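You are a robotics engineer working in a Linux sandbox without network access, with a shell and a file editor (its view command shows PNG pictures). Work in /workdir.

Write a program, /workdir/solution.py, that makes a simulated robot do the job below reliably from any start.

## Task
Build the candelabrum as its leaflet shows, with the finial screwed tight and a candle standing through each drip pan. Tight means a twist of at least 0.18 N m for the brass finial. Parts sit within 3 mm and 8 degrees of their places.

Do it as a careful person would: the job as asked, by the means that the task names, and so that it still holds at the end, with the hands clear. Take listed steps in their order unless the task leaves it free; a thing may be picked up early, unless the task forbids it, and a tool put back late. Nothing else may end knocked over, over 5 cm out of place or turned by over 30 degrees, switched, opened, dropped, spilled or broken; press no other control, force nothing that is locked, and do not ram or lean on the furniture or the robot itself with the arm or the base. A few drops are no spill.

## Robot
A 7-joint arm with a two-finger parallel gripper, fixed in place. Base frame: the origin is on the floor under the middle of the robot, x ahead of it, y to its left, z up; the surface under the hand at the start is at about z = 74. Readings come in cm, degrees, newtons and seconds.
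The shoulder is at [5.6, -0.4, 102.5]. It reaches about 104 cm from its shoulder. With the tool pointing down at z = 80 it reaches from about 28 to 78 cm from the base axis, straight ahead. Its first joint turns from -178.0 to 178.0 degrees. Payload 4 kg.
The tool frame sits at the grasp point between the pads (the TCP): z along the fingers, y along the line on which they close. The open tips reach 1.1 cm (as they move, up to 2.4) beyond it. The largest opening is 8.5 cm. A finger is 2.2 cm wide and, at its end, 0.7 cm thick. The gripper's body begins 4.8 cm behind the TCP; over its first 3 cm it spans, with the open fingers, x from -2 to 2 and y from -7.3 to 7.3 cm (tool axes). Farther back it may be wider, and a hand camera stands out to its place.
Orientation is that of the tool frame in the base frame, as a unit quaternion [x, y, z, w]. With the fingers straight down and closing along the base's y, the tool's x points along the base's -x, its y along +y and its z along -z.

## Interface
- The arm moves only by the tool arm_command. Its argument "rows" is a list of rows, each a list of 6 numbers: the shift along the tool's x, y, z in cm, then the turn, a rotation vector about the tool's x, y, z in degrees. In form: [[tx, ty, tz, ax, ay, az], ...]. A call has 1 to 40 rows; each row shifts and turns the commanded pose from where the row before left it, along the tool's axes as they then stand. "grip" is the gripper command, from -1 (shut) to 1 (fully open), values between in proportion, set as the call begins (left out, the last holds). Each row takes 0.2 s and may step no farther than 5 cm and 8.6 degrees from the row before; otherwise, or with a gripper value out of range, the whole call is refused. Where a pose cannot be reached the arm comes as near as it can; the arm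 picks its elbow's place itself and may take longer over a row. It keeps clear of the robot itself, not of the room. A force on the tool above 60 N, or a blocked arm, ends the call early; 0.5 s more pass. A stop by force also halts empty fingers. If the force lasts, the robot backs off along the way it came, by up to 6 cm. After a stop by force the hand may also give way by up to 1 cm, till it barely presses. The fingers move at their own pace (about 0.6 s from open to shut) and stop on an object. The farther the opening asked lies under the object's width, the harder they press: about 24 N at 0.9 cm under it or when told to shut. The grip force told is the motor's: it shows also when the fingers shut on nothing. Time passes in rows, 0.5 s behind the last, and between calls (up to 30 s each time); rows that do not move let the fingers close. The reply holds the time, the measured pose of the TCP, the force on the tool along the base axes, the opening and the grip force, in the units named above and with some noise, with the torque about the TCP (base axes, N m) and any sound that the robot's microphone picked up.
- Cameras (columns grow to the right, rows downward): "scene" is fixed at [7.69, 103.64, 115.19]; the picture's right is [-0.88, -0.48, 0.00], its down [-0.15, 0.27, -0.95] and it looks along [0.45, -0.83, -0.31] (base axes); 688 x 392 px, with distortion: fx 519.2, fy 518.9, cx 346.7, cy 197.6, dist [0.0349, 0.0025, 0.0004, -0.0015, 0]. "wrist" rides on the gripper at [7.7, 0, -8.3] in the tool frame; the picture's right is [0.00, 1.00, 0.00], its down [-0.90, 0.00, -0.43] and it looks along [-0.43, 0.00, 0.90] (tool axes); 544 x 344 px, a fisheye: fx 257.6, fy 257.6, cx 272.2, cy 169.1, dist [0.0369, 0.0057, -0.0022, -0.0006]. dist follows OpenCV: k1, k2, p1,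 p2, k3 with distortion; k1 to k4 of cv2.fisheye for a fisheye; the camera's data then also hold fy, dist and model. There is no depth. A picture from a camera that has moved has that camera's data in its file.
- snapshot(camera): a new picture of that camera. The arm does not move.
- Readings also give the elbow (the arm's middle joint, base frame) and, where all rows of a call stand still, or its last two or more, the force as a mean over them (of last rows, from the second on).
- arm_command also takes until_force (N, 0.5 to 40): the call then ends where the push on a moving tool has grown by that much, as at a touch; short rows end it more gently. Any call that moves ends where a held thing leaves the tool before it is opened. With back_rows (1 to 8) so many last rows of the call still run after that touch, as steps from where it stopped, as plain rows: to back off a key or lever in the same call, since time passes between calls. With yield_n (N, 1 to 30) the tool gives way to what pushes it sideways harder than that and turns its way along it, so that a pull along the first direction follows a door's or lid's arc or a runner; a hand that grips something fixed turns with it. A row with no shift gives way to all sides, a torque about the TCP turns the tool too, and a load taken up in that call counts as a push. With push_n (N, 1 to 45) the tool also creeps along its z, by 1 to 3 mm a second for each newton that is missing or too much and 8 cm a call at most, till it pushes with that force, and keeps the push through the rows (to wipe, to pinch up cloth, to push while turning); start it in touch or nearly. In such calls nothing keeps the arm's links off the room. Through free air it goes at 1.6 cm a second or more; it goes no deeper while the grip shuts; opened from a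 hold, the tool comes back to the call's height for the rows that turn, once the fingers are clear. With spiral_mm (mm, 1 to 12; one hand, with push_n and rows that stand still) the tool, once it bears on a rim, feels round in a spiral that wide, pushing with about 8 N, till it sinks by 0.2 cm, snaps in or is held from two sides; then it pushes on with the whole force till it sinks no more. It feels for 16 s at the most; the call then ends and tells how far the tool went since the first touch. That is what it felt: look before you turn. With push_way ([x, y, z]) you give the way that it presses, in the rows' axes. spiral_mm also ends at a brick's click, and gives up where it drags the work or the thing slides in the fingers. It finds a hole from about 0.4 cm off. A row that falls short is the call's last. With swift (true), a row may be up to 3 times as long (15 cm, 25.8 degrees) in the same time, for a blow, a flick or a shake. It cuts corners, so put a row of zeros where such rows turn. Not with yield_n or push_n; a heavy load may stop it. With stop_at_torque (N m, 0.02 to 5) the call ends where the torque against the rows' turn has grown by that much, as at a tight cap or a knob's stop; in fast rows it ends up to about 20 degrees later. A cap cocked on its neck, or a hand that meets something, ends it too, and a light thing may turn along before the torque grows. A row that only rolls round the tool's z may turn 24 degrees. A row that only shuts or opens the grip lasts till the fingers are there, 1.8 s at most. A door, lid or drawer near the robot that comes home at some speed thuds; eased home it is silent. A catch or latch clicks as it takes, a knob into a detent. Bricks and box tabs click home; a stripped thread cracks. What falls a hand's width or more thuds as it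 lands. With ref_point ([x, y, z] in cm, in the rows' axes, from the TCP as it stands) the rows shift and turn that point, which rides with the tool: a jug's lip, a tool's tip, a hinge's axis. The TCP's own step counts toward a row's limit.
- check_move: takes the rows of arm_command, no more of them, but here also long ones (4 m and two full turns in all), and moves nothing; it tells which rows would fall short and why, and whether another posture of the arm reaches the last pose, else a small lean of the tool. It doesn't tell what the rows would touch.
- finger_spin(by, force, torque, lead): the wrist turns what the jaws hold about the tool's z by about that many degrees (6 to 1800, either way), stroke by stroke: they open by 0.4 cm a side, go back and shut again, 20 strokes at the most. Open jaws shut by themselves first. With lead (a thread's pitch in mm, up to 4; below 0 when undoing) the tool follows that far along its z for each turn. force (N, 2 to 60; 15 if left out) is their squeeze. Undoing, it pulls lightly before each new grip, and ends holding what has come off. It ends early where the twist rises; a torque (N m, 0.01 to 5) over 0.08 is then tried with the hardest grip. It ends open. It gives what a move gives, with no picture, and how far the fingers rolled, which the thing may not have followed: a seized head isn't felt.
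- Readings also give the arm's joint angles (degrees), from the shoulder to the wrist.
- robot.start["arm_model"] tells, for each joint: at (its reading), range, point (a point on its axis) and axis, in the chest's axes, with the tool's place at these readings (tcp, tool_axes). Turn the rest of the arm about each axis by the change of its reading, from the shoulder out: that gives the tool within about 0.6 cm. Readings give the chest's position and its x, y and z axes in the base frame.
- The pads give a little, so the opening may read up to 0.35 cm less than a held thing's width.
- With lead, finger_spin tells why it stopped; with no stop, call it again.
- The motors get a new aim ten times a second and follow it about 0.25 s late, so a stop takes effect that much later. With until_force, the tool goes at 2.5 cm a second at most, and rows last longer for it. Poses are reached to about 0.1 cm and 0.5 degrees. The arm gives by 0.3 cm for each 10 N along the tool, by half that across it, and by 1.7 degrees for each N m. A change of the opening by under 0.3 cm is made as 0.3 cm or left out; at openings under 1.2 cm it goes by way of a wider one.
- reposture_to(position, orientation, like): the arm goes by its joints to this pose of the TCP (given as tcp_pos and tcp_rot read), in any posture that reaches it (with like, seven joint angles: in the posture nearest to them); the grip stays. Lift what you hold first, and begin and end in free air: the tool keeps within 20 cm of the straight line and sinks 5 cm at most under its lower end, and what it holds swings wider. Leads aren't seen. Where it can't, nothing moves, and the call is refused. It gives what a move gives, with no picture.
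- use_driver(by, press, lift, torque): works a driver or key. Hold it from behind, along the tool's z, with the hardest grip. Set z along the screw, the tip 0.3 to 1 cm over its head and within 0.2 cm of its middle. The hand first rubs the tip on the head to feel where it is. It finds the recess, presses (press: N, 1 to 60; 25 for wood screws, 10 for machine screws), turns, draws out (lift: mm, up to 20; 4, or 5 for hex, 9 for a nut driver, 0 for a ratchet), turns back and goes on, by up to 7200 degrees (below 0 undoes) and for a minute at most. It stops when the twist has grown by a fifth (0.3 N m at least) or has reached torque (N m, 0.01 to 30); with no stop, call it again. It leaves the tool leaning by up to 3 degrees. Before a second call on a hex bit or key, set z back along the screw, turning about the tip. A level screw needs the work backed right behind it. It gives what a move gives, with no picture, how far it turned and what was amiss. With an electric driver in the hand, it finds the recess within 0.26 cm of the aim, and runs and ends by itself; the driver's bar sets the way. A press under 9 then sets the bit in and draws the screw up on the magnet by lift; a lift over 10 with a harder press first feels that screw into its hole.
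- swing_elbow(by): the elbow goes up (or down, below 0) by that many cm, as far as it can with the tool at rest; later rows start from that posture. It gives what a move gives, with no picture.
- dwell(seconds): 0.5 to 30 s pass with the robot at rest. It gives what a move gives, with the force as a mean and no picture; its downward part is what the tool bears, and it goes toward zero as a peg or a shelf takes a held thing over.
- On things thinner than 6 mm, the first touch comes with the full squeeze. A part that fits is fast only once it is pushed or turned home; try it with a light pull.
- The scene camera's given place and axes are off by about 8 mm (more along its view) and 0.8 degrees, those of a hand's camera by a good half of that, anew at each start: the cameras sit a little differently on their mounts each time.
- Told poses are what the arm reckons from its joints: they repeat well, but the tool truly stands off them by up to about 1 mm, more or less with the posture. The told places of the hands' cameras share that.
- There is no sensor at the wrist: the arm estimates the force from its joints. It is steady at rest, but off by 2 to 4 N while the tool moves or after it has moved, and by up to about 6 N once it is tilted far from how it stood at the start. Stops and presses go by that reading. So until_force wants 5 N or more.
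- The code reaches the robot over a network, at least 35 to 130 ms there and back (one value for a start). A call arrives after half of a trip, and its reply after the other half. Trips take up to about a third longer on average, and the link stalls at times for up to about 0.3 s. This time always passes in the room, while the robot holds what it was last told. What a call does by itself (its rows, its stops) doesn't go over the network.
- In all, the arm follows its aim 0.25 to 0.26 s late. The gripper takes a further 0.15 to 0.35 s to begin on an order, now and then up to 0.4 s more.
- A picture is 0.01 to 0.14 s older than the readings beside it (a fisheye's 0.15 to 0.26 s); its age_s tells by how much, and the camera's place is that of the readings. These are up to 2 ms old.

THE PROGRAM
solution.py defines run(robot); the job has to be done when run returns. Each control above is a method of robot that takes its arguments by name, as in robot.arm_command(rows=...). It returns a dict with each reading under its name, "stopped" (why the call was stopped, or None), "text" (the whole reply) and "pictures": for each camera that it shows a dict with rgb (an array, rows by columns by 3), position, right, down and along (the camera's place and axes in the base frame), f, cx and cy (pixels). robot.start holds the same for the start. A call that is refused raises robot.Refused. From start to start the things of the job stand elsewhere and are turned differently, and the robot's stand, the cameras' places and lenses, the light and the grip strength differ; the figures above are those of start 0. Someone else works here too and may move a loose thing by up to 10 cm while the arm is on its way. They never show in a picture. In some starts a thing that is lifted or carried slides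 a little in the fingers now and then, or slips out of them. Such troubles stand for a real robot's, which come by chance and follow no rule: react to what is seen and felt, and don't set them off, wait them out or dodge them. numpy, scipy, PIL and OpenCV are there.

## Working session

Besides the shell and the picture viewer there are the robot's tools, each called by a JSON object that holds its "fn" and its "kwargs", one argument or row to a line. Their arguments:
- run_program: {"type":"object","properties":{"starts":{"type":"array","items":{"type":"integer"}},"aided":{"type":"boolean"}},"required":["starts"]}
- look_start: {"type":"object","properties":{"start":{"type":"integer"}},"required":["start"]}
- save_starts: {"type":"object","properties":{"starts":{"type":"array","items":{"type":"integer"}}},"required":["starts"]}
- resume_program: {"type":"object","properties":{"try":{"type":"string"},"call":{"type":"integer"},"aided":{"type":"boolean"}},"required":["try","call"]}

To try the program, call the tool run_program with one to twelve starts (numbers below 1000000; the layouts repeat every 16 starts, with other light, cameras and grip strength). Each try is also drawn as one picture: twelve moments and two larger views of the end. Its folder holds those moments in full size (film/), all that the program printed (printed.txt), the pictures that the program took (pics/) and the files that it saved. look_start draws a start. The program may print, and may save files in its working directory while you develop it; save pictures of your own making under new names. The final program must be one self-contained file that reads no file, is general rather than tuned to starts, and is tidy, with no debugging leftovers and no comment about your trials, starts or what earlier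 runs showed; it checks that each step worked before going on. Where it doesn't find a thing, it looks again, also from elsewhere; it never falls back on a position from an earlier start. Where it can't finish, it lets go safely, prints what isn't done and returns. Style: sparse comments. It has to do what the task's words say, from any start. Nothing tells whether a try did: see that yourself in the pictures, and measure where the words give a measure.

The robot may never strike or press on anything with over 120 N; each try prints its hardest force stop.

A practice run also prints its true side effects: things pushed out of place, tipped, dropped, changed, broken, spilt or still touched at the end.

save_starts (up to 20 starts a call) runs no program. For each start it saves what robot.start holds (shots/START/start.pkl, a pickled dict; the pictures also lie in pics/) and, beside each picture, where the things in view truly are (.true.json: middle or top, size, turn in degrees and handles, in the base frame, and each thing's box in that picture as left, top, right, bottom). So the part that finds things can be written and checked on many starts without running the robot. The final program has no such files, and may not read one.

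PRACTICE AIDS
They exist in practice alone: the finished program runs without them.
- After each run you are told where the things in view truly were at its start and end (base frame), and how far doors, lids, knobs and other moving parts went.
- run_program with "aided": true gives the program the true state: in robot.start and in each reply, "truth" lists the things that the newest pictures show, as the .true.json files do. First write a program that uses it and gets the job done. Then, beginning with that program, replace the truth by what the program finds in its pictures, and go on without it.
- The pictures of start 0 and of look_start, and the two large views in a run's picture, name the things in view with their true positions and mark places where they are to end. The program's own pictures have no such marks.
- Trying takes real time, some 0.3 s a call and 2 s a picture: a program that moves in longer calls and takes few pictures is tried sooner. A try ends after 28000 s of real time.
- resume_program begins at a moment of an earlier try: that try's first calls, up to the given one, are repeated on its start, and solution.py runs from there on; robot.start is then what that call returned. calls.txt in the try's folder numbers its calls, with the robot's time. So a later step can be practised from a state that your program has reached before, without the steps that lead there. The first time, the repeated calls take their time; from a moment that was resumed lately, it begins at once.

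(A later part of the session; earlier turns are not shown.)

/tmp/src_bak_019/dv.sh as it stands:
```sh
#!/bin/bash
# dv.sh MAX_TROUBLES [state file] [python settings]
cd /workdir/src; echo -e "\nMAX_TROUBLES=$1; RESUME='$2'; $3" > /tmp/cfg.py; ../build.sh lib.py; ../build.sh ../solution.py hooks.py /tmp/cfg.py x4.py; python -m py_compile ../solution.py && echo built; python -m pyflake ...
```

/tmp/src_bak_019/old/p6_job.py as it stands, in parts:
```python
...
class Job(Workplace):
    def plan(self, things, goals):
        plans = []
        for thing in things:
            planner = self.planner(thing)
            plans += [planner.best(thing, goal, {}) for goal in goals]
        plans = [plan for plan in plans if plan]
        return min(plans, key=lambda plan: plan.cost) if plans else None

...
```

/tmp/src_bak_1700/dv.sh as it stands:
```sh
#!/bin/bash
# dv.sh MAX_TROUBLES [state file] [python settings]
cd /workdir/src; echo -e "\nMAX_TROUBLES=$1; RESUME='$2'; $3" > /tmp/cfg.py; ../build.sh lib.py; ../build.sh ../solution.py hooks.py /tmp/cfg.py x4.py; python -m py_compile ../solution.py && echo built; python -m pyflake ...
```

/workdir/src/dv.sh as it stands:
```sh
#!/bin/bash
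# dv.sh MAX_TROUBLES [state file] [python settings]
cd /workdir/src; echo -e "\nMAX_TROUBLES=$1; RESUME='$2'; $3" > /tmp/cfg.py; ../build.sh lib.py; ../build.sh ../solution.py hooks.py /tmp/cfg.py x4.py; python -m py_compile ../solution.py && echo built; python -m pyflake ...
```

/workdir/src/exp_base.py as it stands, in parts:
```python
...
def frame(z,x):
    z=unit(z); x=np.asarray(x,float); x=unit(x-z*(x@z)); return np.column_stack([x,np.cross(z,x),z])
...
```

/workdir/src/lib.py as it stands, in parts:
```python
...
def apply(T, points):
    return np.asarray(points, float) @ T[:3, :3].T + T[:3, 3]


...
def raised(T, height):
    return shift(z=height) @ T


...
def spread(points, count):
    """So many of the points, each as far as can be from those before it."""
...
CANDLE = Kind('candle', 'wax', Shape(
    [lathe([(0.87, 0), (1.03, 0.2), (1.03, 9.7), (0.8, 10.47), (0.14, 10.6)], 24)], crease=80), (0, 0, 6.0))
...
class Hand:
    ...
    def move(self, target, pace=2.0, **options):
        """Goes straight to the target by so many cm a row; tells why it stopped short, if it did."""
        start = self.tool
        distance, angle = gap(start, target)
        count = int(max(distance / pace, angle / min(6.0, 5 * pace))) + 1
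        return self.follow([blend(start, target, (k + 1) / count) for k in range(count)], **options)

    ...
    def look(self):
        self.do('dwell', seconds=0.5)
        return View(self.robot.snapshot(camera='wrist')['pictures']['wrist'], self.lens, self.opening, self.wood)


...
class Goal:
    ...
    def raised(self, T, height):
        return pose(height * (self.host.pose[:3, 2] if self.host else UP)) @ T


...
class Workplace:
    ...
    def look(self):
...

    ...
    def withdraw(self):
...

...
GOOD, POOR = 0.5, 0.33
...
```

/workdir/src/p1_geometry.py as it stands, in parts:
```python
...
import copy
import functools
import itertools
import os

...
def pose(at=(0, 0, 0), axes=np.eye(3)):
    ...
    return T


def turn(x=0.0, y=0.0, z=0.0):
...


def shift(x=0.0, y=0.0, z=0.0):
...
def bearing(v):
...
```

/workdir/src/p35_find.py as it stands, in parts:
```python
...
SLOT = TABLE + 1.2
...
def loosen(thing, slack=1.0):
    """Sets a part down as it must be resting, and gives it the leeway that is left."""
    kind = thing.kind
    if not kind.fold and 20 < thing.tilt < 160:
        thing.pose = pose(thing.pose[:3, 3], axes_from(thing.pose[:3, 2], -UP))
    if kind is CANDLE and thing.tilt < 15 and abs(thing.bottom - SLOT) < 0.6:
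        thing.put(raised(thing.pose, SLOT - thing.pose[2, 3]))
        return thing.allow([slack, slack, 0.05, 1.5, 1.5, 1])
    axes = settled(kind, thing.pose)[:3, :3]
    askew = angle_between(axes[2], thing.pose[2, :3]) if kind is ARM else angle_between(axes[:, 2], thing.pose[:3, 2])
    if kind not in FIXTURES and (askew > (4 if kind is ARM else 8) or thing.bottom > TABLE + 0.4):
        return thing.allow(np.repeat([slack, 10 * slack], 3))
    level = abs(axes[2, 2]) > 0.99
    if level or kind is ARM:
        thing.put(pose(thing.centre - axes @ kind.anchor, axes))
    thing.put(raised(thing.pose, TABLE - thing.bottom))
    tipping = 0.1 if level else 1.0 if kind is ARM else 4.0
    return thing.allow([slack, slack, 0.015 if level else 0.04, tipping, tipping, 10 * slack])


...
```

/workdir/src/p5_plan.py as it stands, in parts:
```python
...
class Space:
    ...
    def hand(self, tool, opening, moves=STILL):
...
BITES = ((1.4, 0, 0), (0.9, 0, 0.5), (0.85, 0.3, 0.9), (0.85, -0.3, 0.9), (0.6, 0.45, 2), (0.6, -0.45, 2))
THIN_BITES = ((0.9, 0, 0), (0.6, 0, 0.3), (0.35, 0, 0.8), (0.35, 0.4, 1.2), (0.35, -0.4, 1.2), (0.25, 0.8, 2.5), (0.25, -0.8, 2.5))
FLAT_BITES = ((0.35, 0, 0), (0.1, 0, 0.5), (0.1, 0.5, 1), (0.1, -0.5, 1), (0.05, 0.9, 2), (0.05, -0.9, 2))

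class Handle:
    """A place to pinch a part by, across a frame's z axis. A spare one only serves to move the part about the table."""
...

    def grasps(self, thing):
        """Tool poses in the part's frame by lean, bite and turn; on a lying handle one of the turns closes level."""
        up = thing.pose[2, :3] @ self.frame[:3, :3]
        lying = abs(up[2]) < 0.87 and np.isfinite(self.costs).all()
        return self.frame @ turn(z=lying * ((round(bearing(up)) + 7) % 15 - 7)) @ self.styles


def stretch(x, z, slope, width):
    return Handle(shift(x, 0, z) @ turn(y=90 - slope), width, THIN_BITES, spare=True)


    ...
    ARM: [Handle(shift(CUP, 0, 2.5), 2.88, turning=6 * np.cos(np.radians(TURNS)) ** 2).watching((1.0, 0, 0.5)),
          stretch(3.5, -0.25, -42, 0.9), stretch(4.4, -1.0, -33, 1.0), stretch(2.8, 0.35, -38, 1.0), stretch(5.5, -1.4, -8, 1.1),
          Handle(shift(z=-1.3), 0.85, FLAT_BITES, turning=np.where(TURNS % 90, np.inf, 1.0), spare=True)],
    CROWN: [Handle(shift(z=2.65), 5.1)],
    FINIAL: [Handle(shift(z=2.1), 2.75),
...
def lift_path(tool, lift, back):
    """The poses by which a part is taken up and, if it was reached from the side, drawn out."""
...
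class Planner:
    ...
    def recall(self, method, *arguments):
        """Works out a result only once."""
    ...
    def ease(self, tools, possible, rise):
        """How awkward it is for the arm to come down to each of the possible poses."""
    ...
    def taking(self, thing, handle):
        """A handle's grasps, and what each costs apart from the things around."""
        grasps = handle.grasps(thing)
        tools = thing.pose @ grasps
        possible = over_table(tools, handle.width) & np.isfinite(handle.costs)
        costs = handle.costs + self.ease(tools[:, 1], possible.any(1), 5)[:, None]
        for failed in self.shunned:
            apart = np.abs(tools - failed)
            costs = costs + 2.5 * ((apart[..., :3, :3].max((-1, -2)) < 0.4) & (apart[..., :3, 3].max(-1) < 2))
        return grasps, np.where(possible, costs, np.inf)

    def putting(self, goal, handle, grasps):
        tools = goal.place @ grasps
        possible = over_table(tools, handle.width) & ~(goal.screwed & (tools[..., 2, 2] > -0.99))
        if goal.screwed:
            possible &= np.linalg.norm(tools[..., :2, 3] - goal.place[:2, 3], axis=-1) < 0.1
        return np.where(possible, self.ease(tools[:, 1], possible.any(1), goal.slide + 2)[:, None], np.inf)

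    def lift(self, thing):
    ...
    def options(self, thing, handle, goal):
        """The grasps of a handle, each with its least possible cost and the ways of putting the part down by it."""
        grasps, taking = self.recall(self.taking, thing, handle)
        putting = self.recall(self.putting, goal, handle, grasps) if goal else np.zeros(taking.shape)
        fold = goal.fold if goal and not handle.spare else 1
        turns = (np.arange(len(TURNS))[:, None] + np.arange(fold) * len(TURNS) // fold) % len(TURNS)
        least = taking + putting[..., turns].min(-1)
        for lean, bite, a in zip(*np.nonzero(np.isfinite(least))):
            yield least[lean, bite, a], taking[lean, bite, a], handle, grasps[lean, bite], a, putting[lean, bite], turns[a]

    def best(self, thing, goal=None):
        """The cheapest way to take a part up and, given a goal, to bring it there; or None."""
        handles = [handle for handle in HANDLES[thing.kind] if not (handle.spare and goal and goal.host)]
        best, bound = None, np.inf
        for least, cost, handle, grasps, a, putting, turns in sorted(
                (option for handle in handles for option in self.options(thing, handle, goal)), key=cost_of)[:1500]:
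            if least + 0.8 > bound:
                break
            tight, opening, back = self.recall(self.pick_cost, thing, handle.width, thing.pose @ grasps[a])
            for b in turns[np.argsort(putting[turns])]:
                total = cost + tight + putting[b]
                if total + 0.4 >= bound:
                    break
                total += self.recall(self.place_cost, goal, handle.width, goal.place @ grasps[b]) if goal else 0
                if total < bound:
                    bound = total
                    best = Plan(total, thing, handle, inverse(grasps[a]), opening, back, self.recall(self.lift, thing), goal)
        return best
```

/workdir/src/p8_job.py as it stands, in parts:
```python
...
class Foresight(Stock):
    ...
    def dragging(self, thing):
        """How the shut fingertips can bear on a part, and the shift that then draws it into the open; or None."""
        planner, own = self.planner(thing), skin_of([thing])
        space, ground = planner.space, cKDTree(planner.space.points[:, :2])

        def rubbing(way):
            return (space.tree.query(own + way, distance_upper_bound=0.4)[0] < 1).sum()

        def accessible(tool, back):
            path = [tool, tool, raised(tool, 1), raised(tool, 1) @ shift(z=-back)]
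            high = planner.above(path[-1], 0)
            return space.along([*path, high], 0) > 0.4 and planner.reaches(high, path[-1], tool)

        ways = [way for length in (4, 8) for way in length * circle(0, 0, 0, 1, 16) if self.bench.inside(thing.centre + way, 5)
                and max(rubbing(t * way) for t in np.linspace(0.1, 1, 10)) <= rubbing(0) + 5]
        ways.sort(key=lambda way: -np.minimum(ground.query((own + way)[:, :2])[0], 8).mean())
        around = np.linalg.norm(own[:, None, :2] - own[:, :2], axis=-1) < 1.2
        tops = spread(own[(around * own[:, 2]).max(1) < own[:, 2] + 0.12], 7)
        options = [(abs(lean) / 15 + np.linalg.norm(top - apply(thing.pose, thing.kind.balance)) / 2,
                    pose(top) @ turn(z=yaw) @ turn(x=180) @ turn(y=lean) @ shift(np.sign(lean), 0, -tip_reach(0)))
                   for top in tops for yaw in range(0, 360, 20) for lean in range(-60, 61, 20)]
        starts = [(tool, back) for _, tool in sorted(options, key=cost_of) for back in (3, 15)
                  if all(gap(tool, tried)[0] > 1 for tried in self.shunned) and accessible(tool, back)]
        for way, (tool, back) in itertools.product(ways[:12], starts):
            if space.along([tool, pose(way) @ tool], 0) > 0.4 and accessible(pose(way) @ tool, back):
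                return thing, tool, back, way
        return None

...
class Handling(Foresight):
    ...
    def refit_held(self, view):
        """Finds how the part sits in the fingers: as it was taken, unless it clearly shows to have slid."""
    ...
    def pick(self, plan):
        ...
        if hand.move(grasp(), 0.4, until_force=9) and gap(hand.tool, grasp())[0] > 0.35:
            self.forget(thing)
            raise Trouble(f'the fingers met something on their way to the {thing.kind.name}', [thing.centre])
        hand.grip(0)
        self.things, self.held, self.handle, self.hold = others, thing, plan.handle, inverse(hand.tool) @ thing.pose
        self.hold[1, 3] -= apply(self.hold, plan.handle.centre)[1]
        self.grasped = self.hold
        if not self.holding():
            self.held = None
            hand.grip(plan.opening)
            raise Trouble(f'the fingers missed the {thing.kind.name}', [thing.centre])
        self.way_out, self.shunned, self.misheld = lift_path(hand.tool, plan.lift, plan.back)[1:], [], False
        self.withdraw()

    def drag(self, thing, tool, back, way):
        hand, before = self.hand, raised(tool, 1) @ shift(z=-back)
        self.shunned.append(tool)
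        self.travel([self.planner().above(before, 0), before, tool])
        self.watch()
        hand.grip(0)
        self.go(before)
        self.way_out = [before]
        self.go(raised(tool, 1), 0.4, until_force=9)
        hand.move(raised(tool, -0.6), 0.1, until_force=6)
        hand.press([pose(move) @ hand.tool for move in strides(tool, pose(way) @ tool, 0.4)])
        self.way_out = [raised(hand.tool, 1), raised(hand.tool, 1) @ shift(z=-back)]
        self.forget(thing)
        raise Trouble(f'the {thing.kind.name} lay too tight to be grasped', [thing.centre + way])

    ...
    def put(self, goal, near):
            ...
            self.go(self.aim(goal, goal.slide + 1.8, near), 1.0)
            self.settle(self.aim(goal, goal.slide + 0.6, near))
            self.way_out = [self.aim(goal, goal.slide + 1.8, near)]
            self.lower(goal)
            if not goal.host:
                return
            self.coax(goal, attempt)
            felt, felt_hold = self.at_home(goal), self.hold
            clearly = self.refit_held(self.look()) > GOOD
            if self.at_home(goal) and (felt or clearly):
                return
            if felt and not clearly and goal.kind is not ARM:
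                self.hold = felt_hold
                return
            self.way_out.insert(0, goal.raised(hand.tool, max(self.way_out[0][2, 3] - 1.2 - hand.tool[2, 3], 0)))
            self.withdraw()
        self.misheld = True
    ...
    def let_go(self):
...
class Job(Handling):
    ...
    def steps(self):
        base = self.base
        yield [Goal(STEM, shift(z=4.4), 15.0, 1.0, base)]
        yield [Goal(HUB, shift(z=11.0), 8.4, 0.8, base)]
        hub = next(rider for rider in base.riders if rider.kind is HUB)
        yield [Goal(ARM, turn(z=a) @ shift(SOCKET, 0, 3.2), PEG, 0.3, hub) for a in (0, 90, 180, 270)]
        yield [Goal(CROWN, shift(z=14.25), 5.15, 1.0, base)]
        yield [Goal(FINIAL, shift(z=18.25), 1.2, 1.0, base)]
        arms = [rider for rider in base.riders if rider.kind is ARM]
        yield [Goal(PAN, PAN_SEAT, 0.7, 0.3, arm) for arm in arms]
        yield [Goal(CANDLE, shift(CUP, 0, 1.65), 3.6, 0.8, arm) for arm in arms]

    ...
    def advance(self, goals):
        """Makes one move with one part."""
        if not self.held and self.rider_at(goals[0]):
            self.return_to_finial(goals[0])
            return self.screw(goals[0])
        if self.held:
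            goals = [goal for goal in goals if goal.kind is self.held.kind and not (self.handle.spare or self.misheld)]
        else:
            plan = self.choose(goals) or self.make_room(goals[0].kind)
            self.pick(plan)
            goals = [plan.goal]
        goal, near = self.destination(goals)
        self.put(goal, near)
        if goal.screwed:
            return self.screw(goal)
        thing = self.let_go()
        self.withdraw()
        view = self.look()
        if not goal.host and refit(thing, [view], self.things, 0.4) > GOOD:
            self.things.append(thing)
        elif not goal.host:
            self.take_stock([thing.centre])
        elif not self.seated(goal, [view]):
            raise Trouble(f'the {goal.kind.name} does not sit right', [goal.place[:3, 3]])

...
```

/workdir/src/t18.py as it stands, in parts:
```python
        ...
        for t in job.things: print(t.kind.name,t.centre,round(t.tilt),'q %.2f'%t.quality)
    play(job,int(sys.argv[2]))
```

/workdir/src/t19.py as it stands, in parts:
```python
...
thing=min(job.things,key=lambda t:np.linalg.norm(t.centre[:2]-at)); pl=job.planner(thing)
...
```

```bash
cd /workdir/src; head -20 p1_geometry.py; python - <<'E'
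import re
p='p5_plan.py'; s=open(p).read()
s=s.replace('''THIN_BITES = ((0.9, 0, 0), (0.6, 0, 0.3), (0.35, 0, 0.8), (0.35, 0.4, 1.2), (0.35, -0.4, 1.2), (0.25, 0.8, 2.5), (0.25, -0.8, 2.5))
''','''THIN_BITES = [(depth, aside, shallow + off) for aside, off in ((0, 0), (0.4, 0.4), (-0.4, 0.4), (0.75, 1.5), (-0.75, 1.5))
              for depth, shallow in ((0.9, 0), (0.65, 0.3), (0.45, 1.2), (0.3, 3.5))]
''')
s=s.replace('''    def grasps(self, thing):
        """Tool poses in the part's frame by lean, bite and turn; on a lying handle one of the turns closes level."""
        up = thing.pose[2, :3] @ self.frame[:3, :3]
        lying = abs(up[2]) < 0.87 and np.isfinite(self.costs).all()
        return self.frame @ turn(z=lying * ((round(bearing(up)) + 7) % 15 - 7)) @ self.styles


def stretch(x, z, slope, width):
    return Handle(shift(x, 0, z) @ turn(y=90 - slope), width, THIN_BITES, spare=True)
''','''    def phase(self, thing):
        """What to add to the turns so that, on a lying handle, one of them closes level."""
        up = thing.pose[2, :3] @ self.frame[:3, :3]
        lying = abs(up[2]) < 0.87 and np.isfinite(self.costs).all()
        return int(lying) * ((round(bearing(up)) + 7) % 15 - 7)

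    def grasps(self, phase):
        """Tool poses in the part's frame by lean, bite and turn."""
        return self.frame @ turn(z=phase) @ self.styles


def stretch(x, z, slope, width, bites=THIN_BITES):
    return Handle(shift(x, 0, z) @ turn(y=90 - slope), width, bites, spare=True)
''')
s=s.replace('''stretch(2.8, 0.35, -38, 1.0), stretch(5.5, -1.4, -8, 1.1),
''','''stretch(2.8, 0.35, -38, 1.0),
          stretch(5.5, -1.4, -8, 1.1, THIN_BITES[:12]),
''')
s=s.replace('''        """A handle's grasps, and what each costs apart from the things around."""
        grasps = handle.grasps(thing)
        tools = thing.pose @ grasps
''','''        """What each of a handle's grasps costs apart from the things around."""
        tools = thing.pose @ handle.grasps(handle.phase(thing))
''')
s=s.replace('''            costs = costs + 2.5 * ((apart[..., :3, :3].max((-1, -2)) < 0.4) & (apart[..., :3, 3].max(-1) < 2))
        return grasps, np.where(possible, costs, np.inf)

    def putting(self, goal, handle, grasps):
        tools = goal.place @ grasps
''','''            turned, moved = apart[..., :3, :3].max((-1, -2)), apart[..., :3, 3].max(-1)
            costs = costs + 2.0 * ((turned < 0.4) & (moved < 2)) + 1.5 * (moved < 1)
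        return np.float32(np.where(possible, costs, np.inf))

    def putting(self, goal, handle, phase):
        tools = goal.place @ handle.grasps(phase)
''')
s=s.replace('''        return np.where(possible, self.ease(tools[:, 1], possible.any(1), goal.slide + 2)[:, None], np.inf)
''','''        return np.float32(np.where(possible, self.ease(tools[:, 1], possible.any(1), goal.slide + 2)[:, None], np.inf))
''')
s=s.replace('''        """The grasps of a handle, each with its least possible cost and the ways of putting the part down by it."""
        grasps, taking = self.recall(self.taking, thing, handle)
        putting = self.recall(self.putting, goal, handle, grasps) if goal else np.zeros(taking.shape)
''','''        """The grasps of a handle by their least possible costs, each with the ways of putting the part down by it."""
        phase = handle.phase(thing)
        grasps, taking = handle.grasps(phase), self.recall(self.taking, thing, handle)
        putting = self.recall(self.putting, goal, handle, phase) if goal else np.zeros(taking.shape)
''')
s=s.replace('''        for lean, bite, a in zip(*np.nonzero(np.isfinite(least))):
''','''        order = np.argsort(least, axis=None)[:np.isfinite(least).sum()]
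        for lean, bite, a in zip(*np.unravel_index(order, least.shape)):
''')
s=s.replace('''        best, bound = None, np.inf
        for least, cost, handle, grasps, a, putting, turns in sorted(
                (option for handle in handles for option in self.options(thing, handle, goal)), key=cost_of)[:1500]:
''','''        options = heapq.merge(*(self.options(thing, handle, goal) for handle in handles), key=cost_of)
        best, bound = None, np.inf
        for least, cost, handle, grasps, a, putting, turns in itertools.islice(options, 3000):
''')
open(p,'w').write(s)
p='p1_geometry.py'; s=open(p).read()
s=s.replace('import functools\n','import functools\nimport heapq\n'); open(p,'w').write(s)
p='p8_job.py'; s=open(p).read()
s=s.replace('''        self.way_out, self.shunned, self.misheld = lift_path(hand.tool, plan.lift, plan.back)[1:], [], False
        self.withdraw()
''','''        self.way_out, self.misheld = lift_path(hand.tool, plan.lift, plan.back)[1:], False
        self.withdraw()
''')
s=s.replace('''        thing = self.let_go()
        self.withdraw()
''','''        thing = self.let_go()
        self.withdraw()
''')
s=s.replace("clearly = self.refit_held(self.look()) > GOOD","clearly = goal.kind is not CANDLE and self.refit_held(self.look()) > GOOD")
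s=s.replace("3.6, 0.8, arm)","3.6, 1.3, arm)")
open(p,'w').write(s)
p='p35_find.py'; s=open(p).read()
s=s.replace("thing.tilt < 15 and abs(thing.bottom - SLOT) < 0.6:","thing.tilt < 15 and thing.bottom < SLOT + 0.6:")
open(p,'w').write(s)
E
grep -n "shunned" *.py | grep -v "^lib\|^hooks"
```

```text
"""Builds the candelabrum: looks with the hand camera, fits models of the parts, plans each grasp and seats it by feel."""
import collections
import copy
import functools
import itertools
import os

os.environ.setdefault('OPENBLAS_NUM_THREADS', '1')

import cv2
import numpy as np
from scipy import ndimage
from scipy.interpolate import CubicSpline
from scipy.optimize import linear_sum_assignment
from scipy.spatial import ConvexHull, cKDTree
from scipy.spatial.transform import Rotation

cv2.setNumThreads(1)
UP = np.array([0.0, 0.0, 1.0])

p5_plan.py:194:    def __init__(self, kinematics, space, ceiling, notes, shunned):
p5_plan.py:195:        self.kinematics, self.space, self.ceiling, self.notes, self.shunned = kinematics, space, ceiling, notes, shunned
p5_plan.py:249:        for failed in self.shunned:
p6_room.py:14:        self.things, self.way_out, self.shunned = [], [], []
p6_room.py:26:        return Planner(self.arm, Space(self.bench, things), ceiling, {} if notes is None else notes, self.shunned)
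p8_job.py:78:                  if all(gap(tool, tried)[0] > 1 for tried in self.shunned) and accessible(tool, back)]
p8_job.py:201:        self.shunned.append(grasp())
p8_job.py:229:        self.shunned.append(tool)
p8_job.py:245:        plan = self.clearing(things) if len(self.shunned) > 2 else None
```

```bash
cd /workdir/src; python - <<'E'
p='p8_job.py'; s=open(p).read()
s=s.replace('''        around = np.linalg.norm(own[:, None, :2] - own[:, :2], axis=-1) < 1.2
        tops = spread(own[(around * own[:, 2]).max(1) < own[:, 2] + 0.12], 7)
        options = [(abs(lean) / 15 + np.linalg.norm(top - apply(thing.pose, thing.kind.balance)) / 2,
''','''        balance = apply(thing.pose, thing.kind.balance)
        around = np.linalg.norm(np.vstack([own, balance])[:, None, :2] - own[:, :2], axis=-1) < 1.35
        heights = (around * own[:, 2]).max(1)
        tops = [*spread(own[heights[:-1] < own[:, 2] + 0.12], 7)] + [np.r_[balance[:2], heights[-1]]] * int(around[-1].any())
        options = [(abs(lean) / 15 + np.linalg.norm(top - balance) / 1.5,
''')
s=s.replace("hand.move(raised(tool, -0.6), 0.1, until_force=6)","hand.move(raised(tool, -0.9), 0.1, until_force=6)")
s=s.replace('''        self.held = None
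        self.way_out = [hand.tool @ shift(z=-5)]
        return thing
''','''        self.held, self.way_out, self.shunned = None, [hand.tool @ shift(z=-5)], []
        return thing
''')
open(p,'w').write(s)
E
./dv.sh 14 "" ""; cat t19.py | head -40; ls ../runs/019_start25/state_* | head -30; (/usr/bin/time -v python t18.py ../runs/019_start25/state_110.pkl 6 2>&1 | grep -v "^\s" ; ) 
```

```text
built
import sys,time
exec(compile(open('/workdir/src/lib.py').read()+open('/workdir/src/hooks.py').read(),'lib','exec'))
def why(self, thing, width, tool):
    own = skin_of([thing])
    for opening, extra, least in ((width + 1.6, 0, 0.6), (width + 0.9, 1, 0.3)):
        room = hand_gap(tool, opening, self.space.points)
        o=hand_gap(tool, opening, own, -np.outer((0, 1.5, 3), tool[:3, 2]))
        if room > least and o > 0.2: break
    else: return 'room' if room<=least else 'own'
    carried = apply(inverse(tool), own[::2]); r='way_in'
    for back in (5.0, 11.0, 17.0):
        before = tool @ shift(z=-back)
        way_in = self.space.along([tool, before], opening)
        if way_in < 0.3: break
        high = self.above(before, opening)
        way_in = min(way_in, self.space.along([before, high], opening, step=3) - 0.5)
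        if way_in < 0.3: r='rise'; continue
        out = lift_path(tool, self.recall(self.lift, thing), back)
        way_out = self.space.along([*out, self.above(out[-1], width, [carried])], width, carried, 4.1)
        if way_out<=0.3: r='way_out'; continue
        if self.reaches(high, before, tool): return 'OK'
        r='reach'
    return r
job,_=undump(sys.argv[1]); at=np.array([float(sys.argv[2]),float(sys.argv[3])])
thing=min(job.things,key=lambda t:np.linalg.norm(t.centre[:2]-at)); pl=job.planner(thing)
print('lift',pl.lift(thing))
for h in HANDLES[thing.kind]:
    opts=sorted(pl.options(thing,h,None),key=cost_of); c=collections.Counter(); first=None
    for k,(least,cost,handle,grasps,a,_,_) in enumerate(opts):
        w=why(pl,thing,h.width,thing.pose@grasps[a]); c[w]+=1
        if w=='OK' and first is None: first=(k,least)
    print(h.centre,len(opts),dict(c),first)
../runs/019_start25/state_110.pkl
../runs/019_start25/state_138.pkl
../runs/019_start25/state_152.pkl
../runs/019_start25/state_169.pkl
../runs/019_start25/state_197.pkl
../runs/019_start25/state_212.pkl
../runs/019_start25/state_233.pkl
../runs/019_start25/state_248.pkl
../runs/019_start25/state_268.pkl
../runs/019_start25/state_305.pkl
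../runs/019_start25/state_329.pkl
../runs/019_start25/state_365.pkl
../runs/019_start25/state_403.pkl
../runs/019_start25/state_418.pkl
../runs/019_start25/state_43.pkl
../runs/019_start25/state_436.pkl
../runs/019_start25/state_451.pkl
../runs/019_start25/state_472.pkl
../runs/019_start25/state_489.pkl
../runs/019_start25/state_509.pkl
../runs/019_start25/state_524.pkl
../runs/019_start25/state_541.pkl
../runs/019_start25/state_556.pkl
../runs/019_start25/state_573.pkl
../runs/019_start25/state_587.pkl
../runs/019_start25/state_59.pkl
../runs/019_start25/state_605.pkl
../runs/019_start25/state_622.pkl
../runs/019_start25/state_644.pkl
../runs/019_start25/state_660.pkl
bash: line 228: /usr/bin/time: No such file or directory
```

```bash
cd /workdir/src; sed -i "s/^    play(job,int(sys.argv\[2\]))/    play(job,int(sys.argv[2])); print('rss',__import__('resource').getrusage(0).ru_maxrss \/\/ 1024)/" t18.py
(timeout 550 python t18.py ../runs/019_start25/state_110.pkl 6 > /tmp/a1.txt 2>&1; timeout 300 python t18.py ../runs/019_start28/state_559.pkl 5 > /tmp/a2.txt 2>&1) & (timeout 550 python t18.py ../runs/015_start8/state_403.pkl 5 > /tmp/a3.txt 2>&1; timeout 300 python t18.py ../runs/015_start2/state_278.pkl 4 > /tmp/a4.txt 2>&1); wait; tail -n 12 /tmp/a[1-4].txt
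```

```text
==> /tmp/a1.txt <==
SPARE arm at [65.03 40.62 75.34] tilt 85 cost 9.6 (pick lean -15 roll -15, o0.9, b5) -> park [46.09  3.3  74.61] tilt 85 4s
SPARE arm at [63.19 53.26 76.12] tilt 84 cost 9.3 (pick lean -10 roll -0, o0.9, b5) -> park [ 46.23 -16.25  74.61] tilt 85 13s
arm at [54.24  5.59 75.53] tilt 85 cost 2.6 (pick lean -35 roll 0, o1.6, b5) -> GOAL 1s
arm at [77.87 59.97 77.95] tilt 4 cost 1.9 (pick lean 51 roll 4, o1.6, b5) -> GOAL 1s
arm at [44.14 -8.05 75.53] tilt 85 cost 2.2 (pick lean -45 roll -0, o1.6, b5) -> GOAL 0s
arm at [30.3  57.75 75.51] tilt 85 cost 2.8 (pick lean -45 roll -0, o1.6, b5) -> GOAL 0s
rss 193

==> /tmp/a2.txt <==
DRAG [ 81.19 -60.67  75.2 ] (array([ 79.64, -60.11,  77.11]), np.float64(60.00000000006615), (3, array([-2.83, -2.83,  0.  ]))) 7s
drip pan at [ 78.37 -63.5   75.2 ] tilt 0 cost 3.6 (pick lean 60 roll 0, o1.6, b5) -> GOAL 0s
candle at [63.31 -5.65 81.2 ] tilt 1 cost 0.2 (pick lean 20 roll -0, o1.6, b5) -> GOAL 1s
candle at [57.33 -5.83 81.19] tilt 0 cost 0.1 (pick lean -0 roll -0, o1.6, b5) -> GOAL 0s
candle at [69.3  -5.38 81.18] tilt 1 cost 0.4 (pick lean 29 roll -0, o1.6, b5) -> GOAL 0s
rss 163

==> /tmp/a3.txt <==
SPARE arm at [53.19 25.14 75.58] tilt 75 cost 5.4 (pick lean -5 roll -1, o1.6, b5) -> park [49.39  0.03 74.61] tilt 85 16s
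arm at [41.24 -2.26 75.53] tilt 85 cost 2.6 (pick lean -45 roll 0, o1.6, b5) -> park [49.41 -0.95 76.28] tilt 20 8s
arm at [41.21 -0.17 78.44] tilt 20 cost 0.1 (pick lean -10 roll 0, o1.6, b5) -> GOAL 0s
crown at [80.94  3.5  76.6 ] tilt 0 cost 1.1 (pick lean 20 roll 0, o1.6, b5) -> GOAL 0s
finial at [64.98  0.86 75.37] tilt 90 cost 6.3 (pick lean -30 roll 0, o1.6, b5) -> park [ 45.97 -30.8   75.39] tilt 90 2s
rss 215

==> /tmp/a4.txt <==
arm at [24.04 38.08 75.67] tilt 69 cost 1.8 (pick lean -29 roll -0, o1.6, b5) -> GOAL 4s
DRAG [73.36 -1.72 75.48] (array([70.95, -7.79, 77.79]), np.float64(-40.000000000136595), (15, array([-0., -4.,  0.]))) 6s
SPARE arm at [73.36 -5.72 75.48] tilt 82 cost 12.6 (pick lean -17 roll 15, o0.9, b5) -> park [ 34.96 -55.17  74.61] tilt 85 6s
arm at [ 32.67 -47.02  75.53] tilt 85 cost 6.7 (pick lean 38 roll -15, o1.6, b5) -> GOAL 1s
rss 188
```

```bash
cd /workdir/src; ./dv.sh 14 "" ""; timeout 500 python smoke.py 2>&1 | tail -15
```

```text
built
advance Trouble the finial does not go home
False 7
advance2 None
unscrew Trouble the finial does not screw down
retire None
inspect Trouble the finished piece does not look right
recover None
coax None
candle Trouble the candle does not go home
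drag Trouble the arm lay too tight to be grasped
rec None
['marble base', 'rack', 'crown', 'candle', 'candle', 'candle', 'candle', 'drip pan', 'drip pan', 'drip pan', 'drip pan', 'finial', 'arm', 'arm']
```

{"fn": "run_program", "kwargs": {
  "starts": [17,21,24,18,19,20,41,44],
  "aided": true
}}

```text
start 17: the program ran to its end; ended at 1297 s after 706 calls; force stops 0; side effects: none; picture: runs/020_start17/film.png
truly, at the start (base frame, cm): marble base middle [62.9, 4.6, 83.7], turned 174.0 degrees; blue glass stem middle [69.4, -8.5, 77.3], turned 25.0 degrees; brass arm hub middle [60.8, -9.4, 75.6], turned 89.0 degrees; blue glass crown middle [45.3, 14.2, 76.0], turned -169.0 degrees; brass candle arm middle [57.3, 18.1, 75.1], turned -13.0 degrees; glass drip pan middle [31.3, -28.0, 75.0], turned -106.0 degrees; short yellow candle middle [53.7, 30.8, 80.7], turned -92.0 degrees; brass candle arm middle [54.0, 41.2, 77.3], turned -6.0 degrees; glass drip pan middle [63.9, -26.9, 75.0], turned -8.0 degrees; short yellow candle middle [59.7, 30.6, 80.7], turned -92.0 degrees; brass candle arm middle [46.0, 30.0, 76.7], turned -118.0 degrees; glass drip pan middle [49.2, -25.5, 75.0], turned 127.0 degrees; short yellow candle middle [65.7, 30.4, 80.7], turned -92.0 degrees; brass candle arm middle [85.5, 43.6, 75.1], turned -124.0 degrees; glass drip pan middle [62.8, -18.5, 75.0], turned 171.0 degrees; short yellow candle middle [71.7, 30.2, 80.7], turned -92.0 degrees
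truly, at the end (base frame, cm): marble base middle [68.9, 6.1, 83.7], turned 174.0 degrees; blue glass stem middle [68.9, 6.2, 81.7], turned 49.0 degrees; brass arm hub middle [68.9, 6.2, 86.6], turned 82.0 degrees; blue glass crown middle [68.9, 6.2, 90.2], turned 102.0 degrees; brass candle arm middle [69.8, 12.6, 88.7], turned 82.0 degrees; glass drip pan middle [58.8, 7.5, 91.9], turned -64.0 degrees; short yellow candle middle [79.3, 4.8, 94.9], turned 165.0 degrees; brass candle arm middle [68.0, -0.3, 88.7], turned -98.0 degrees; glass drip pan middle [67.6, -4.2, 91.9], turned 17.0 degrees; short yellow candle middle [70.2, 16.5, 95.0], turned -92.0 degrees; brass candle arm middle [75.4, 5.3, 88.7], turned -8.0 degrees; glass drip pan middle [70.2, 16.3, 91.9], turned 164.0 degrees; short yellow candle middle [58.6, 7.5, 95.0], turned -154.0 degrees; brass candle arm middle [62.4, 7.0, 88.7], turned 172.0 degrees; glass drip pan middle [79.2, 4.8, 91.9], turned 101.0 degrees; short yellow candle middle [67.5, -4.2, 95.0], turned -147.0 degrees
riders 16 troubles 1 cpu 124 rss 311

start 21: the program ran to its end; ended at 1395 s after 729 calls; force stops 0; side effects: none; picture: runs/020_start21/film.png
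truly, at the start (base frame, cm): marble base middle [65.4, -23.6, 83.7], turned 168.0 degrees; blue glass stem middle [34.7, -35.7, 77.3], turned 56.0 degrees; brass arm hub middle [28.4, -62.3, 75.6], turned -71.0 degrees; blue glass crown middle [49.6, -50.8, 76.0], turned 36.0 degrees; brass candle arm middle [43.6, 11.8, 75.1], turned -68.0 degrees; glass drip pan middle [69.9, -61.4, 75.0], turned 19.0 degrees; short yellow candle middle [49.8, -5.3, 80.7], turned -99.0 degrees; brass candle arm middle [53.4, -15.0, 75.1], turned 100.0 degrees; glass drip pan middle [53.7, -60.7, 75.0], turned 49.0 degrees; short yellow candle middle [55.7, -6.3, 80.7], turned -99.0 degrees; brass candle arm middle [39.9, -5.8, 75.1], turned -56.0 degrees; glass drip pan middle [57.8, -38.8, 75.0], turned -113.0 degrees; short yellow candle middle [61.6, -7.3, 80.7], turned -99.0 degrees; brass candle arm middle [69.4, -0.6, 77.5], turned 53.0 degrees; glass drip pan middle [68.3, -37.3, 75.0], turned -44.0 degrees; short yellow candle middle [67.6, -8.2, 80.7], turned -99.0 degrees
truly, at the end (base frame, cm): marble base middle [65.4, -23.6, 83.7], turned 168.0 degrees; blue glass stem middle [65.5, -23.5, 81.7], turned 125.0 degrees; brass arm hub middle [65.5, -23.6, 86.6], turned -11.0 degrees; blue glass crown middle [65.5, -23.6, 90.2], turned 99.0 degrees; brass candle arm middle [59.1, -22.3, 88.7], turned 169.0 degrees; glass drip pan middle [55.4, -21.5, 91.9], turned -48.0 degrees; short yellow candle middle [67.6, -13.4, 95.0], turned -115.0 degrees; brass candle arm middle [66.8, -17.2, 88.7], turned 78.0 degrees; glass drip pan middle [63.3, -33.7, 91.9], turned 69.0 degrees; short yellow candle middle [55.3, -21.5, 95.0], turned -117.0 degrees; brass candle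 arm middle [64.2, -30.0, 88.7], turned -101.0 degrees; glass drip pan middle [67.6, -13.5, 91.9], turned -85.0 degrees; short yellow candle middle [63.4, -33.8, 94.9], turned -121.0 degrees; brass candle arm middle [71.9, -24.9, 88.7], turned -11.0 degrees; glass drip pan middle [75.6, -25.7, 91.9], turned -42.0 degrees; short yellow candle middle [75.6, -25.7, 95.0], turned -45.0 degrees
riders 16 troubles 0 cpu 150 rss 321

start 24: the program ran to its end; ended at 1802 s after 825 calls; force stops 0; side effects: none; picture: runs/020_start24/film.png
truly, at the start (base frame, cm): marble base middle [66.4, 14.6, 83.7], turned -15.0 degrees; blue glass stem middle [53.2, 1.5, 77.3], turned 92.0 degrees; brass arm hub middle [44.7, 3.6, 75.6], turned 140.0 degrees; blue glass crown middle [80.9, 3.5, 76.0], turned 62.0 degrees; brass candle arm middle [42.4, 37.5, 75.1], turned -13.0 degrees; glass drip pan middle [58.0, -21.4, 75.0], turned -172.0 degrees; short yellow candle middle [53.0, 29.8, 80.7], turned -85.0 degrees; brass candle arm middle [54.2, 39.7, 77.5], turned -91.0 degrees; glass drip pan middle [48.8, -16.5, 75.0], turned -37.0 degrees; short yellow candle middle [59.0, 30.2, 80.7], turned -85.0 degrees; brass candle arm middle [50.7, 28.3, 75.2], turned -74.0 degrees; glass drip pan middle [59.6, -8.6, 75.0], turned -81.0 degrees; short yellow candle middle [65.0, 30.7, 80.7], turned -85.0 degrees; brass candle arm middle [63.0, 39.6, 77.5], turned 28.0 degrees; glass drip pan middle [74.1, -17.4, 75.0], turned 14.0 degrees; short yellow candle middle [70.9, 31.2, 80.7], turned -85.0 degrees
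truly, at the end (base frame, cm): marble base middle [66.4, 14.6, 83.7], turned -15.0 degrees; blue glass stem middle [66.4, 14.7, 81.7], turned 56.0 degrees; brass arm hub middle [66.4, 14.6, 86.6], turned -105.0 degrees; blue glass crown middle [66.5, 14.6, 90.2], turned 47.0 degrees; brass candle arm middle [60.1, 16.3, 88.7], turned 165.0 degrees; glass drip pan middle [56.4, 17.4, 91.9], turned -151.0 degrees; short yellow candle middle [56.4, 17.4, 94.9], turned -91.0 degrees; brass candle arm middle [72.7, 12.8, 88.7], turned -15.0 degrees; glass drip pan middle [69.1, 24.5, 91.9], turned 81.0 degrees; short yellow candle middle [69.2, 24.6, 95.0], turned -88.0 degrees; brass candle arm middle [68.2, 20.9, 88.7], turned 75.0 degrees; glass drip pan middle [63.7, 4.7, 91.9], turned -84.0 degrees; short yellow candle middle [76.4, 11.8, 94.9], turned -92.0 degrees; brass candle arm middle [64.7, 8.3, 88.7], turned -106.0 degrees; glass drip pan middle [76.3, 11.9, 91.9], turned 41.0 degrees; short yellow candle middle [63.6, 4.6, 95.0], turned -122.0 degrees
riders 16 troubles 3 cpu 198 rss 308

start 18: the program ran to its end; ended at 1551 s after 755 calls; force stops 0; side effects: none; picture: runs/020_start18/film.png
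truly, at the start (base frame, cm): marble base middle [64.5, 1.8, 83.7], turned -175.0 degrees; blue glass stem middle [51.1, 5.6, 77.3], turned 33.0 degrees; brass arm hub middle [38.3, -13.9, 75.6], turned -10.0 degrees; blue glass crown middle [48.9, -18.8, 76.0], turned 79.0 degrees; brass candle arm middle [27.4, 35.9, 75.4], turned 169.0 degrees; glass drip pan middle [63.0, -14.7, 75.0], turned -92.0 degrees; short yellow candle middle [36.3, 25.3, 80.7], turned -79.0 degrees; brass candle arm middle [41.1, 31.3, 77.5], turned 8.0 degrees; glass drip pan middle [40.9, 5.0, 75.0], turned 32.0 degrees; short yellow candle middle [42.2, 26.4, 80.7], turned -79.0 degrees; brass candle arm middle [48.7, 47.9, 76.7], turned 5.0 degrees; glass drip pan middle [70.2, -31.1, 75.0], turned 90.0 degrees; short yellow candle middle [48.1, 27.5, 80.7], turned -79.0 degrees; brass candle arm middle [74.1, 36.7, 76.7], turned 66.0 degrees; glass drip pan middle [32.1, -23.9, 75.0], turned 25.0 degrees; short yellow candle middle [54.0, 28.5, 80.7], turned -79.0 degrees
truly, at the end (base frame, cm): marble base middle [64.5, 1.8, 83.7], turned -175.0 degrees; blue glass stem middle [64.5, 1.8, 81.7], turned 64.0 degrees; brass arm hub middle [64.5, 1.8, 86.6], turned 5.0 degrees; blue glass crown middle [64.5, 1.8, 90.2], turned 122.0 degrees; brass candle arm middle [58.0, 1.3, 88.7], turned -175.0 degrees; glass drip pan middle [65.3, -8.5, 91.9], turned -67.0 degrees; short yellow candle middle [63.6, 12.2, 94.9], turned -46.0 degrees; brass candle arm middle [63.9, 8.3, 88.7], turned 95.0 degrees; glass drip pan middle [63.6, 12.1, 91.9], turned 55.0 degrees; short yellow candle middle [54.1, 1.0, 95.0], turned -112.0 degrees; brass candle arm middle [65.0, -4.7, 88.7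], turned -85.0 degrees; glass drip pan middle [74.7, 2.6, 91.9], turned 136.0 degrees; short yellow candle middle [65.3, -8.5, 94.9], turned -116.0 degrees; brass candle arm middle [71.0, 2.3, 88.7], turned 5.0 degrees; glass drip pan middle [54.2, 0.9, 91.9], turned 74.0 degrees; short yellow candle middle [74.9, 2.6, 94.9], turned -102.0 degrees
riders 16 troubles 3 cpu 166 rss 317

start 19: the program ran to its end; ended at 1576 s after 738 calls; force stops 0; side effects: none; picture: runs/020_start19/film.png
truly, at the start (base frame, cm): marble base middle [63.9, 23.3, 83.7], turned -2.0 degrees; blue glass stem middle [49.9, 23.1, 77.3], turned -128.0 degrees; brass arm hub middle [64.3, 5.8, 75.6], turned -119.0 degrees; blue glass crown middle [53.3, -6.4, 76.0], turned -12.0 degrees; brass candle arm middle [37.2, 60.2, 77.0], turned 122.0 degrees; glass drip pan middle [50.6, 12.7, 75.0], turned 33.0 degrees; short yellow candle middle [36.1, 43.6, 80.7], turned -113.0 degrees; brass candle arm middle [40.7, 47.9, 77.5], turned 154.0 degrees; glass drip pan middle [55.2, -15.9, 75.0], turned -151.0 degrees; short yellow candle middle [41.6, 41.3, 80.7], turned -113.0 degrees; brass candle arm middle [79.4, 46.2, 75.1], turned -128.0 degrees; glass drip pan middle [66.8, -18.8, 75.0], turned 49.0 degrees; short yellow candle middle [47.1, 39.0, 80.7], turned -113.0 degrees; brass candle arm middle [56.4, 45.8, 77.5], turned -95.0 degrees; glass drip pan middle [41.6, 3.0, 75.0], turned 63.0 degrees; short yellow candle middle [52.7, 36.7, 80.7], turned -113.0 degrees
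truly, at the end (base frame, cm): marble base middle [65.6, 28.7, 83.7], turned -4.0 degrees; blue glass stem middle [65.7, 28.6, 81.7], turned -100.0 degrees; brass arm hub middle [65.7, 28.6, 86.6], turned 176.0 degrees; blue glass crown middle [65.7, 28.7, 90.2], turned -94.0 degrees; brass candle arm middle [66.2, 35.1, 88.7], turned 86.0 degrees; glass drip pan middle [66.6, 38.9, 91.9], turned 143.0 degrees; short yellow candle middle [55.4, 29.4, 95.0], turned -128.0 degrees; brass candle arm middle [59.2, 29.1, 88.7], turned 176.0 degrees; glass drip pan middle [64.8, 18.4, 91.9], turned -133.0 degrees; short yellow candle middle [64.8, 18.3, 94.9], turned 158.0 degrees; brass candle arm middle [72.2, 28.1, 88.7], turned -4.0 degrees; glass drip pan middle [55.4, 29.4, 91.9], turned 101.0 degrees; short yellow candle middle [66.6, 39.0, 94.9], turned 122.0 degrees; brass candle arm middle [65.1, 22.1, 88.7], turned -94.0 degrees; glass drip pan middle [75.9, 27.8, 91.9], turned -17.0 degrees; short yellow candle middle [76.0, 27.8, 95.0], turned -57.0 degrees
riders 16 troubles 3 cpu 159 rss 314

start 20: the program ran to its end; ended at 1586 s after 734 calls; force stops 0; side effects: none; picture: runs/020_start20/film.png
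truly, at the start (base frame, cm): marble base middle [41.7, 16.9, 83.7], turned -73.0 degrees; blue glass stem middle [64.7, -12.8, 77.3], turned 66.0 degrees; brass arm hub middle [53.8, -28.9, 75.6], turned 5.0 degrees; blue glass crown middle [62.4, 13.3, 76.0], turned -24.0 degrees; brass candle arm middle [36.8, 50.2, 76.6], turned -162.0 degrees; glass drip pan middle [28.0, -2.7, 75.0], turned -23.0 degrees; short yellow candle middle [39.4, 30.2, 80.7], turned -79.0 degrees; brass candle arm middle [57.9, 18.1, 75.1], turned 19.0 degrees; glass drip pan middle [57.1, 1.5, 75.0], turned 71.0 degrees; short yellow candle middle [45.3, 31.4, 80.7], turned -79.0 degrees; brass candle arm middle [31.8, 37.0, 75.4], turned -172.0 degrees; glass drip pan middle [50.5, -8.8, 75.0], turned 143.0 degrees; short yellow candle middle [51.2, 32.6, 80.7], turned -79.0 degrees; brass candle arm middle [53.4, 41.4, 77.5], turned -155.0 degrees; glass drip pan middle [63.9, -28.4, 75.0], turned -106.0 degrees; short yellow candle middle [57.1, 33.8, 80.7], turned -79.0 degrees
truly, at the end (base frame, cm): marble base middle [41.7, 16.9, 83.7], turned -73.0 degrees; blue glass stem middle [41.7, 16.9, 81.7], turned 115.0 degrees; brass arm hub middle [41.7, 16.9, 86.6], turned 17.0 degrees; blue glass crown middle [41.7, 16.9, 90.2], turned -13.0 degrees; brass candle arm middle [43.6, 10.6, 88.7], turned -73.0 degrees; glass drip pan middle [31.8, 13.9, 91.9], turned -28.0 degrees; short yellow candle middle [51.6, 19.9, 95.0], turned -74.0 degrees; brass candle arm middle [47.9, 18.8, 88.7], turned 17.0 degrees; glass drip pan middle [38.7, 26.7, 91.9], turned 144.0 degrees; short yellow candle middle [44.7, 6.9, 95.0], turned -90.0 degrees; brass candle arm middle [35.4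, 15.0, 88.7], turned -163.0 degrees; glass drip pan middle [51.6, 19.9, 91.9], turned 172.0 degrees; short yellow candle middle [31.7, 13.9, 95.0], turned -50.0 degrees; brass candle arm middle [39.7, 23.1, 88.7], turned 107.0 degrees; glass drip pan middle [44.6, 7.0, 91.9], turned -9.0 degrees; short yellow candle middle [38.5, 26.8, 94.9], turned -44.0 degrees
riders 16 troubles 2 cpu 238 rss 308

start 41: the program ran to its end; ended at 1416 s after 722 calls; force stops 0; side effects: none; picture: runs/020_start41/film.png
truly, at the start (base frame, cm): marble base middle [67.7, 24.4, 83.7], turned 169.0 degrees; blue glass stem middle [53.2, 27.0, 77.3], turned 138.0 degrees; brass arm hub middle [54.4, 7.1, 75.6], turned -131.0 degrees; blue glass crown middle [70.9, -15.8, 76.0], turned 7.0 degrees; brass candle arm middle [33.5, 55.4, 75.1], turned 120.0 degrees; glass drip pan middle [40.3, 21.9, 75.0], turned -121.0 degrees; short yellow candle middle [41.8, 43.0, 80.7], turned -98.0 degrees; brass candle arm middle [60.8, 50.1, 75.9], turned 76.0 degrees; glass drip pan middle [35.2, 5.4, 75.0], turned -103.0 degrees; short yellow candle middle [47.8, 42.2, 80.7], turned -98.0 degrees; brass candle arm middle [80.8, 57.7, 76.7], turned 143.0 degrees; glass drip pan middle [81.7, 4.2, 75.0], turned 78.0 degrees; short yellow candle middle [53.7, 41.4, 80.7], turned -98.0 degrees; brass candle arm middle [68.8, 41.7, 75.1], turned 173.0 degrees; glass drip pan middle [60.4, -13.7, 75.0], turned -109.0 degrees; short yellow candle middle [59.7, 40.5, 80.7], turned -98.0 degrees
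truly, at the end (base frame, cm): marble base middle [67.7, 24.4, 83.7], turned 169.0 degrees; blue glass stem middle [67.7, 24.5, 81.7], turned 53.0 degrees; brass arm hub middle [67.7, 24.4, 86.6], turned -11.0 degrees; blue glass crown middle [67.6, 24.4, 90.2], turned 50.0 degrees; brass candle arm middle [74.1, 23.2, 88.7], turned -11.0 degrees; glass drip pan middle [65.7, 14.2, 91.9], turned 173.0 degrees; short yellow candle middle [65.7, 14.2, 94.9], turned -152.0 degrees; brass candle arm middle [61.3, 25.6, 88.7], turned 169.0 degrees; glass drip pan middle [69.6, 34.5, 91.9], turned -8.0 degrees; short yellow candle middle [69.7, 34.6, 95.0], turned -90.0 degrees; brass candle arm middle [69.0, 30.8, 88.7], turned 79.0 degrees; glass drip pan middle [77.7, 22.4, 91.9], turned 90.0 degrees; short yellow candle middle [77.9, 22.5, 95.0], turned 176.0 degrees; brass candle arm middle [66.4, 18.0, 88.7], turned -101.0 degrees; glass drip pan middle [57.6, 26.4, 91.9], turned -40.0 degrees; short yellow candle middle [57.5, 26.4, 95.0], turned -116.0 degrees
riders 16 troubles 0 cpu 141 rss 296

start 44: the program ran to its end; ended at 1412 s after 706 calls; force stops 0; side effects: none; picture: runs/020_start44/film.png
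truly, at the start (base frame, cm): marble base middle [64.4, -28.3, 83.7], turned -80.0 degrees; blue glass stem middle [60.3, -54.0, 77.3], turned 139.0 degrees; brass arm hub middle [50.0, -35.3, 75.6], turned 20.0 degrees; blue glass crown middle [37.4, -54.3, 76.0], turned -94.0 degrees; brass candle arm middle [47.7, 4.8, 77.0], turned 118.0 degrees; glass drip pan middle [34.5, -62.9, 75.0], turned 31.0 degrees; short yellow candle middle [51.2, -6.1, 80.7], turned -88.0 degrees; brass candle arm middle [45.4, -20.0, 76.7], turned 52.0 degrees; glass drip pan middle [45.9, -61.3, 75.0], turned 114.0 degrees; short yellow candle middle [57.2, -5.9, 80.7], turned -88.0 degrees; brass candle arm middle [62.8, 6.2, 78.5], turned -88.0 degrees; glass drip pan middle [81.1, -60.9, 75.0], turned -1.0 degrees; short yellow candle middle [63.2, -5.7, 80.7], turned -88.0 degrees; brass candle arm middle [76.5, 10.4, 75.1], turned -148.0 degrees; glass drip pan middle [56.0, -64.3, 75.0], turned 77.0 degrees; short yellow candle middle [69.2, -5.6, 80.7], turned -88.0 degrees
truly, at the end (base frame, cm): marble base middle [64.4, -28.3, 83.7], turned -80.0 degrees; blue glass stem middle [64.5, -28.3, 81.7], turned 91.0 degrees; brass arm hub middle [64.4, -28.3, 86.6], turned -81.0 degrees; blue glass crown middle [64.5, -28.3, 90.2], turned -58.0 degrees; brass candle arm middle [63.4, -21.9, 88.7], turned 99.0 degrees; glass drip pan middle [62.7, -18.1, 91.9], turned 74.0 degrees; short yellow candle middle [74.7, -26.6, 94.9], turned -9.0 degrees; brass candle arm middle [70.9, -27.2, 88.7], turned 9.0 degrees; glass drip pan middle [54.3, -29.9, 91.9], turned 179.0 degrees; short yellow candle middle [54.2, -30.0, 94.9], turned -102.0 degrees; brass candle arm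 middle [58.0, -29.3, 88.7], turned -171.0 degrees; glass drip pan middle [66.0, -38.5, 91.9], turned 46.0 degrees; short yellow candle middle [66.1, -38.5, 95.0], turned -123.0 degrees; brass candle arm middle [65.5, -34.7, 88.7], turned -81.0 degrees; glass drip pan middle [74.5, -26.6, 91.9], turned 119.0 degrees; short yellow candle middle [62.7, -18.0, 95.0], turned -96.0 degrees
riders 16 troubles 2 cpu 130 rss 306
```

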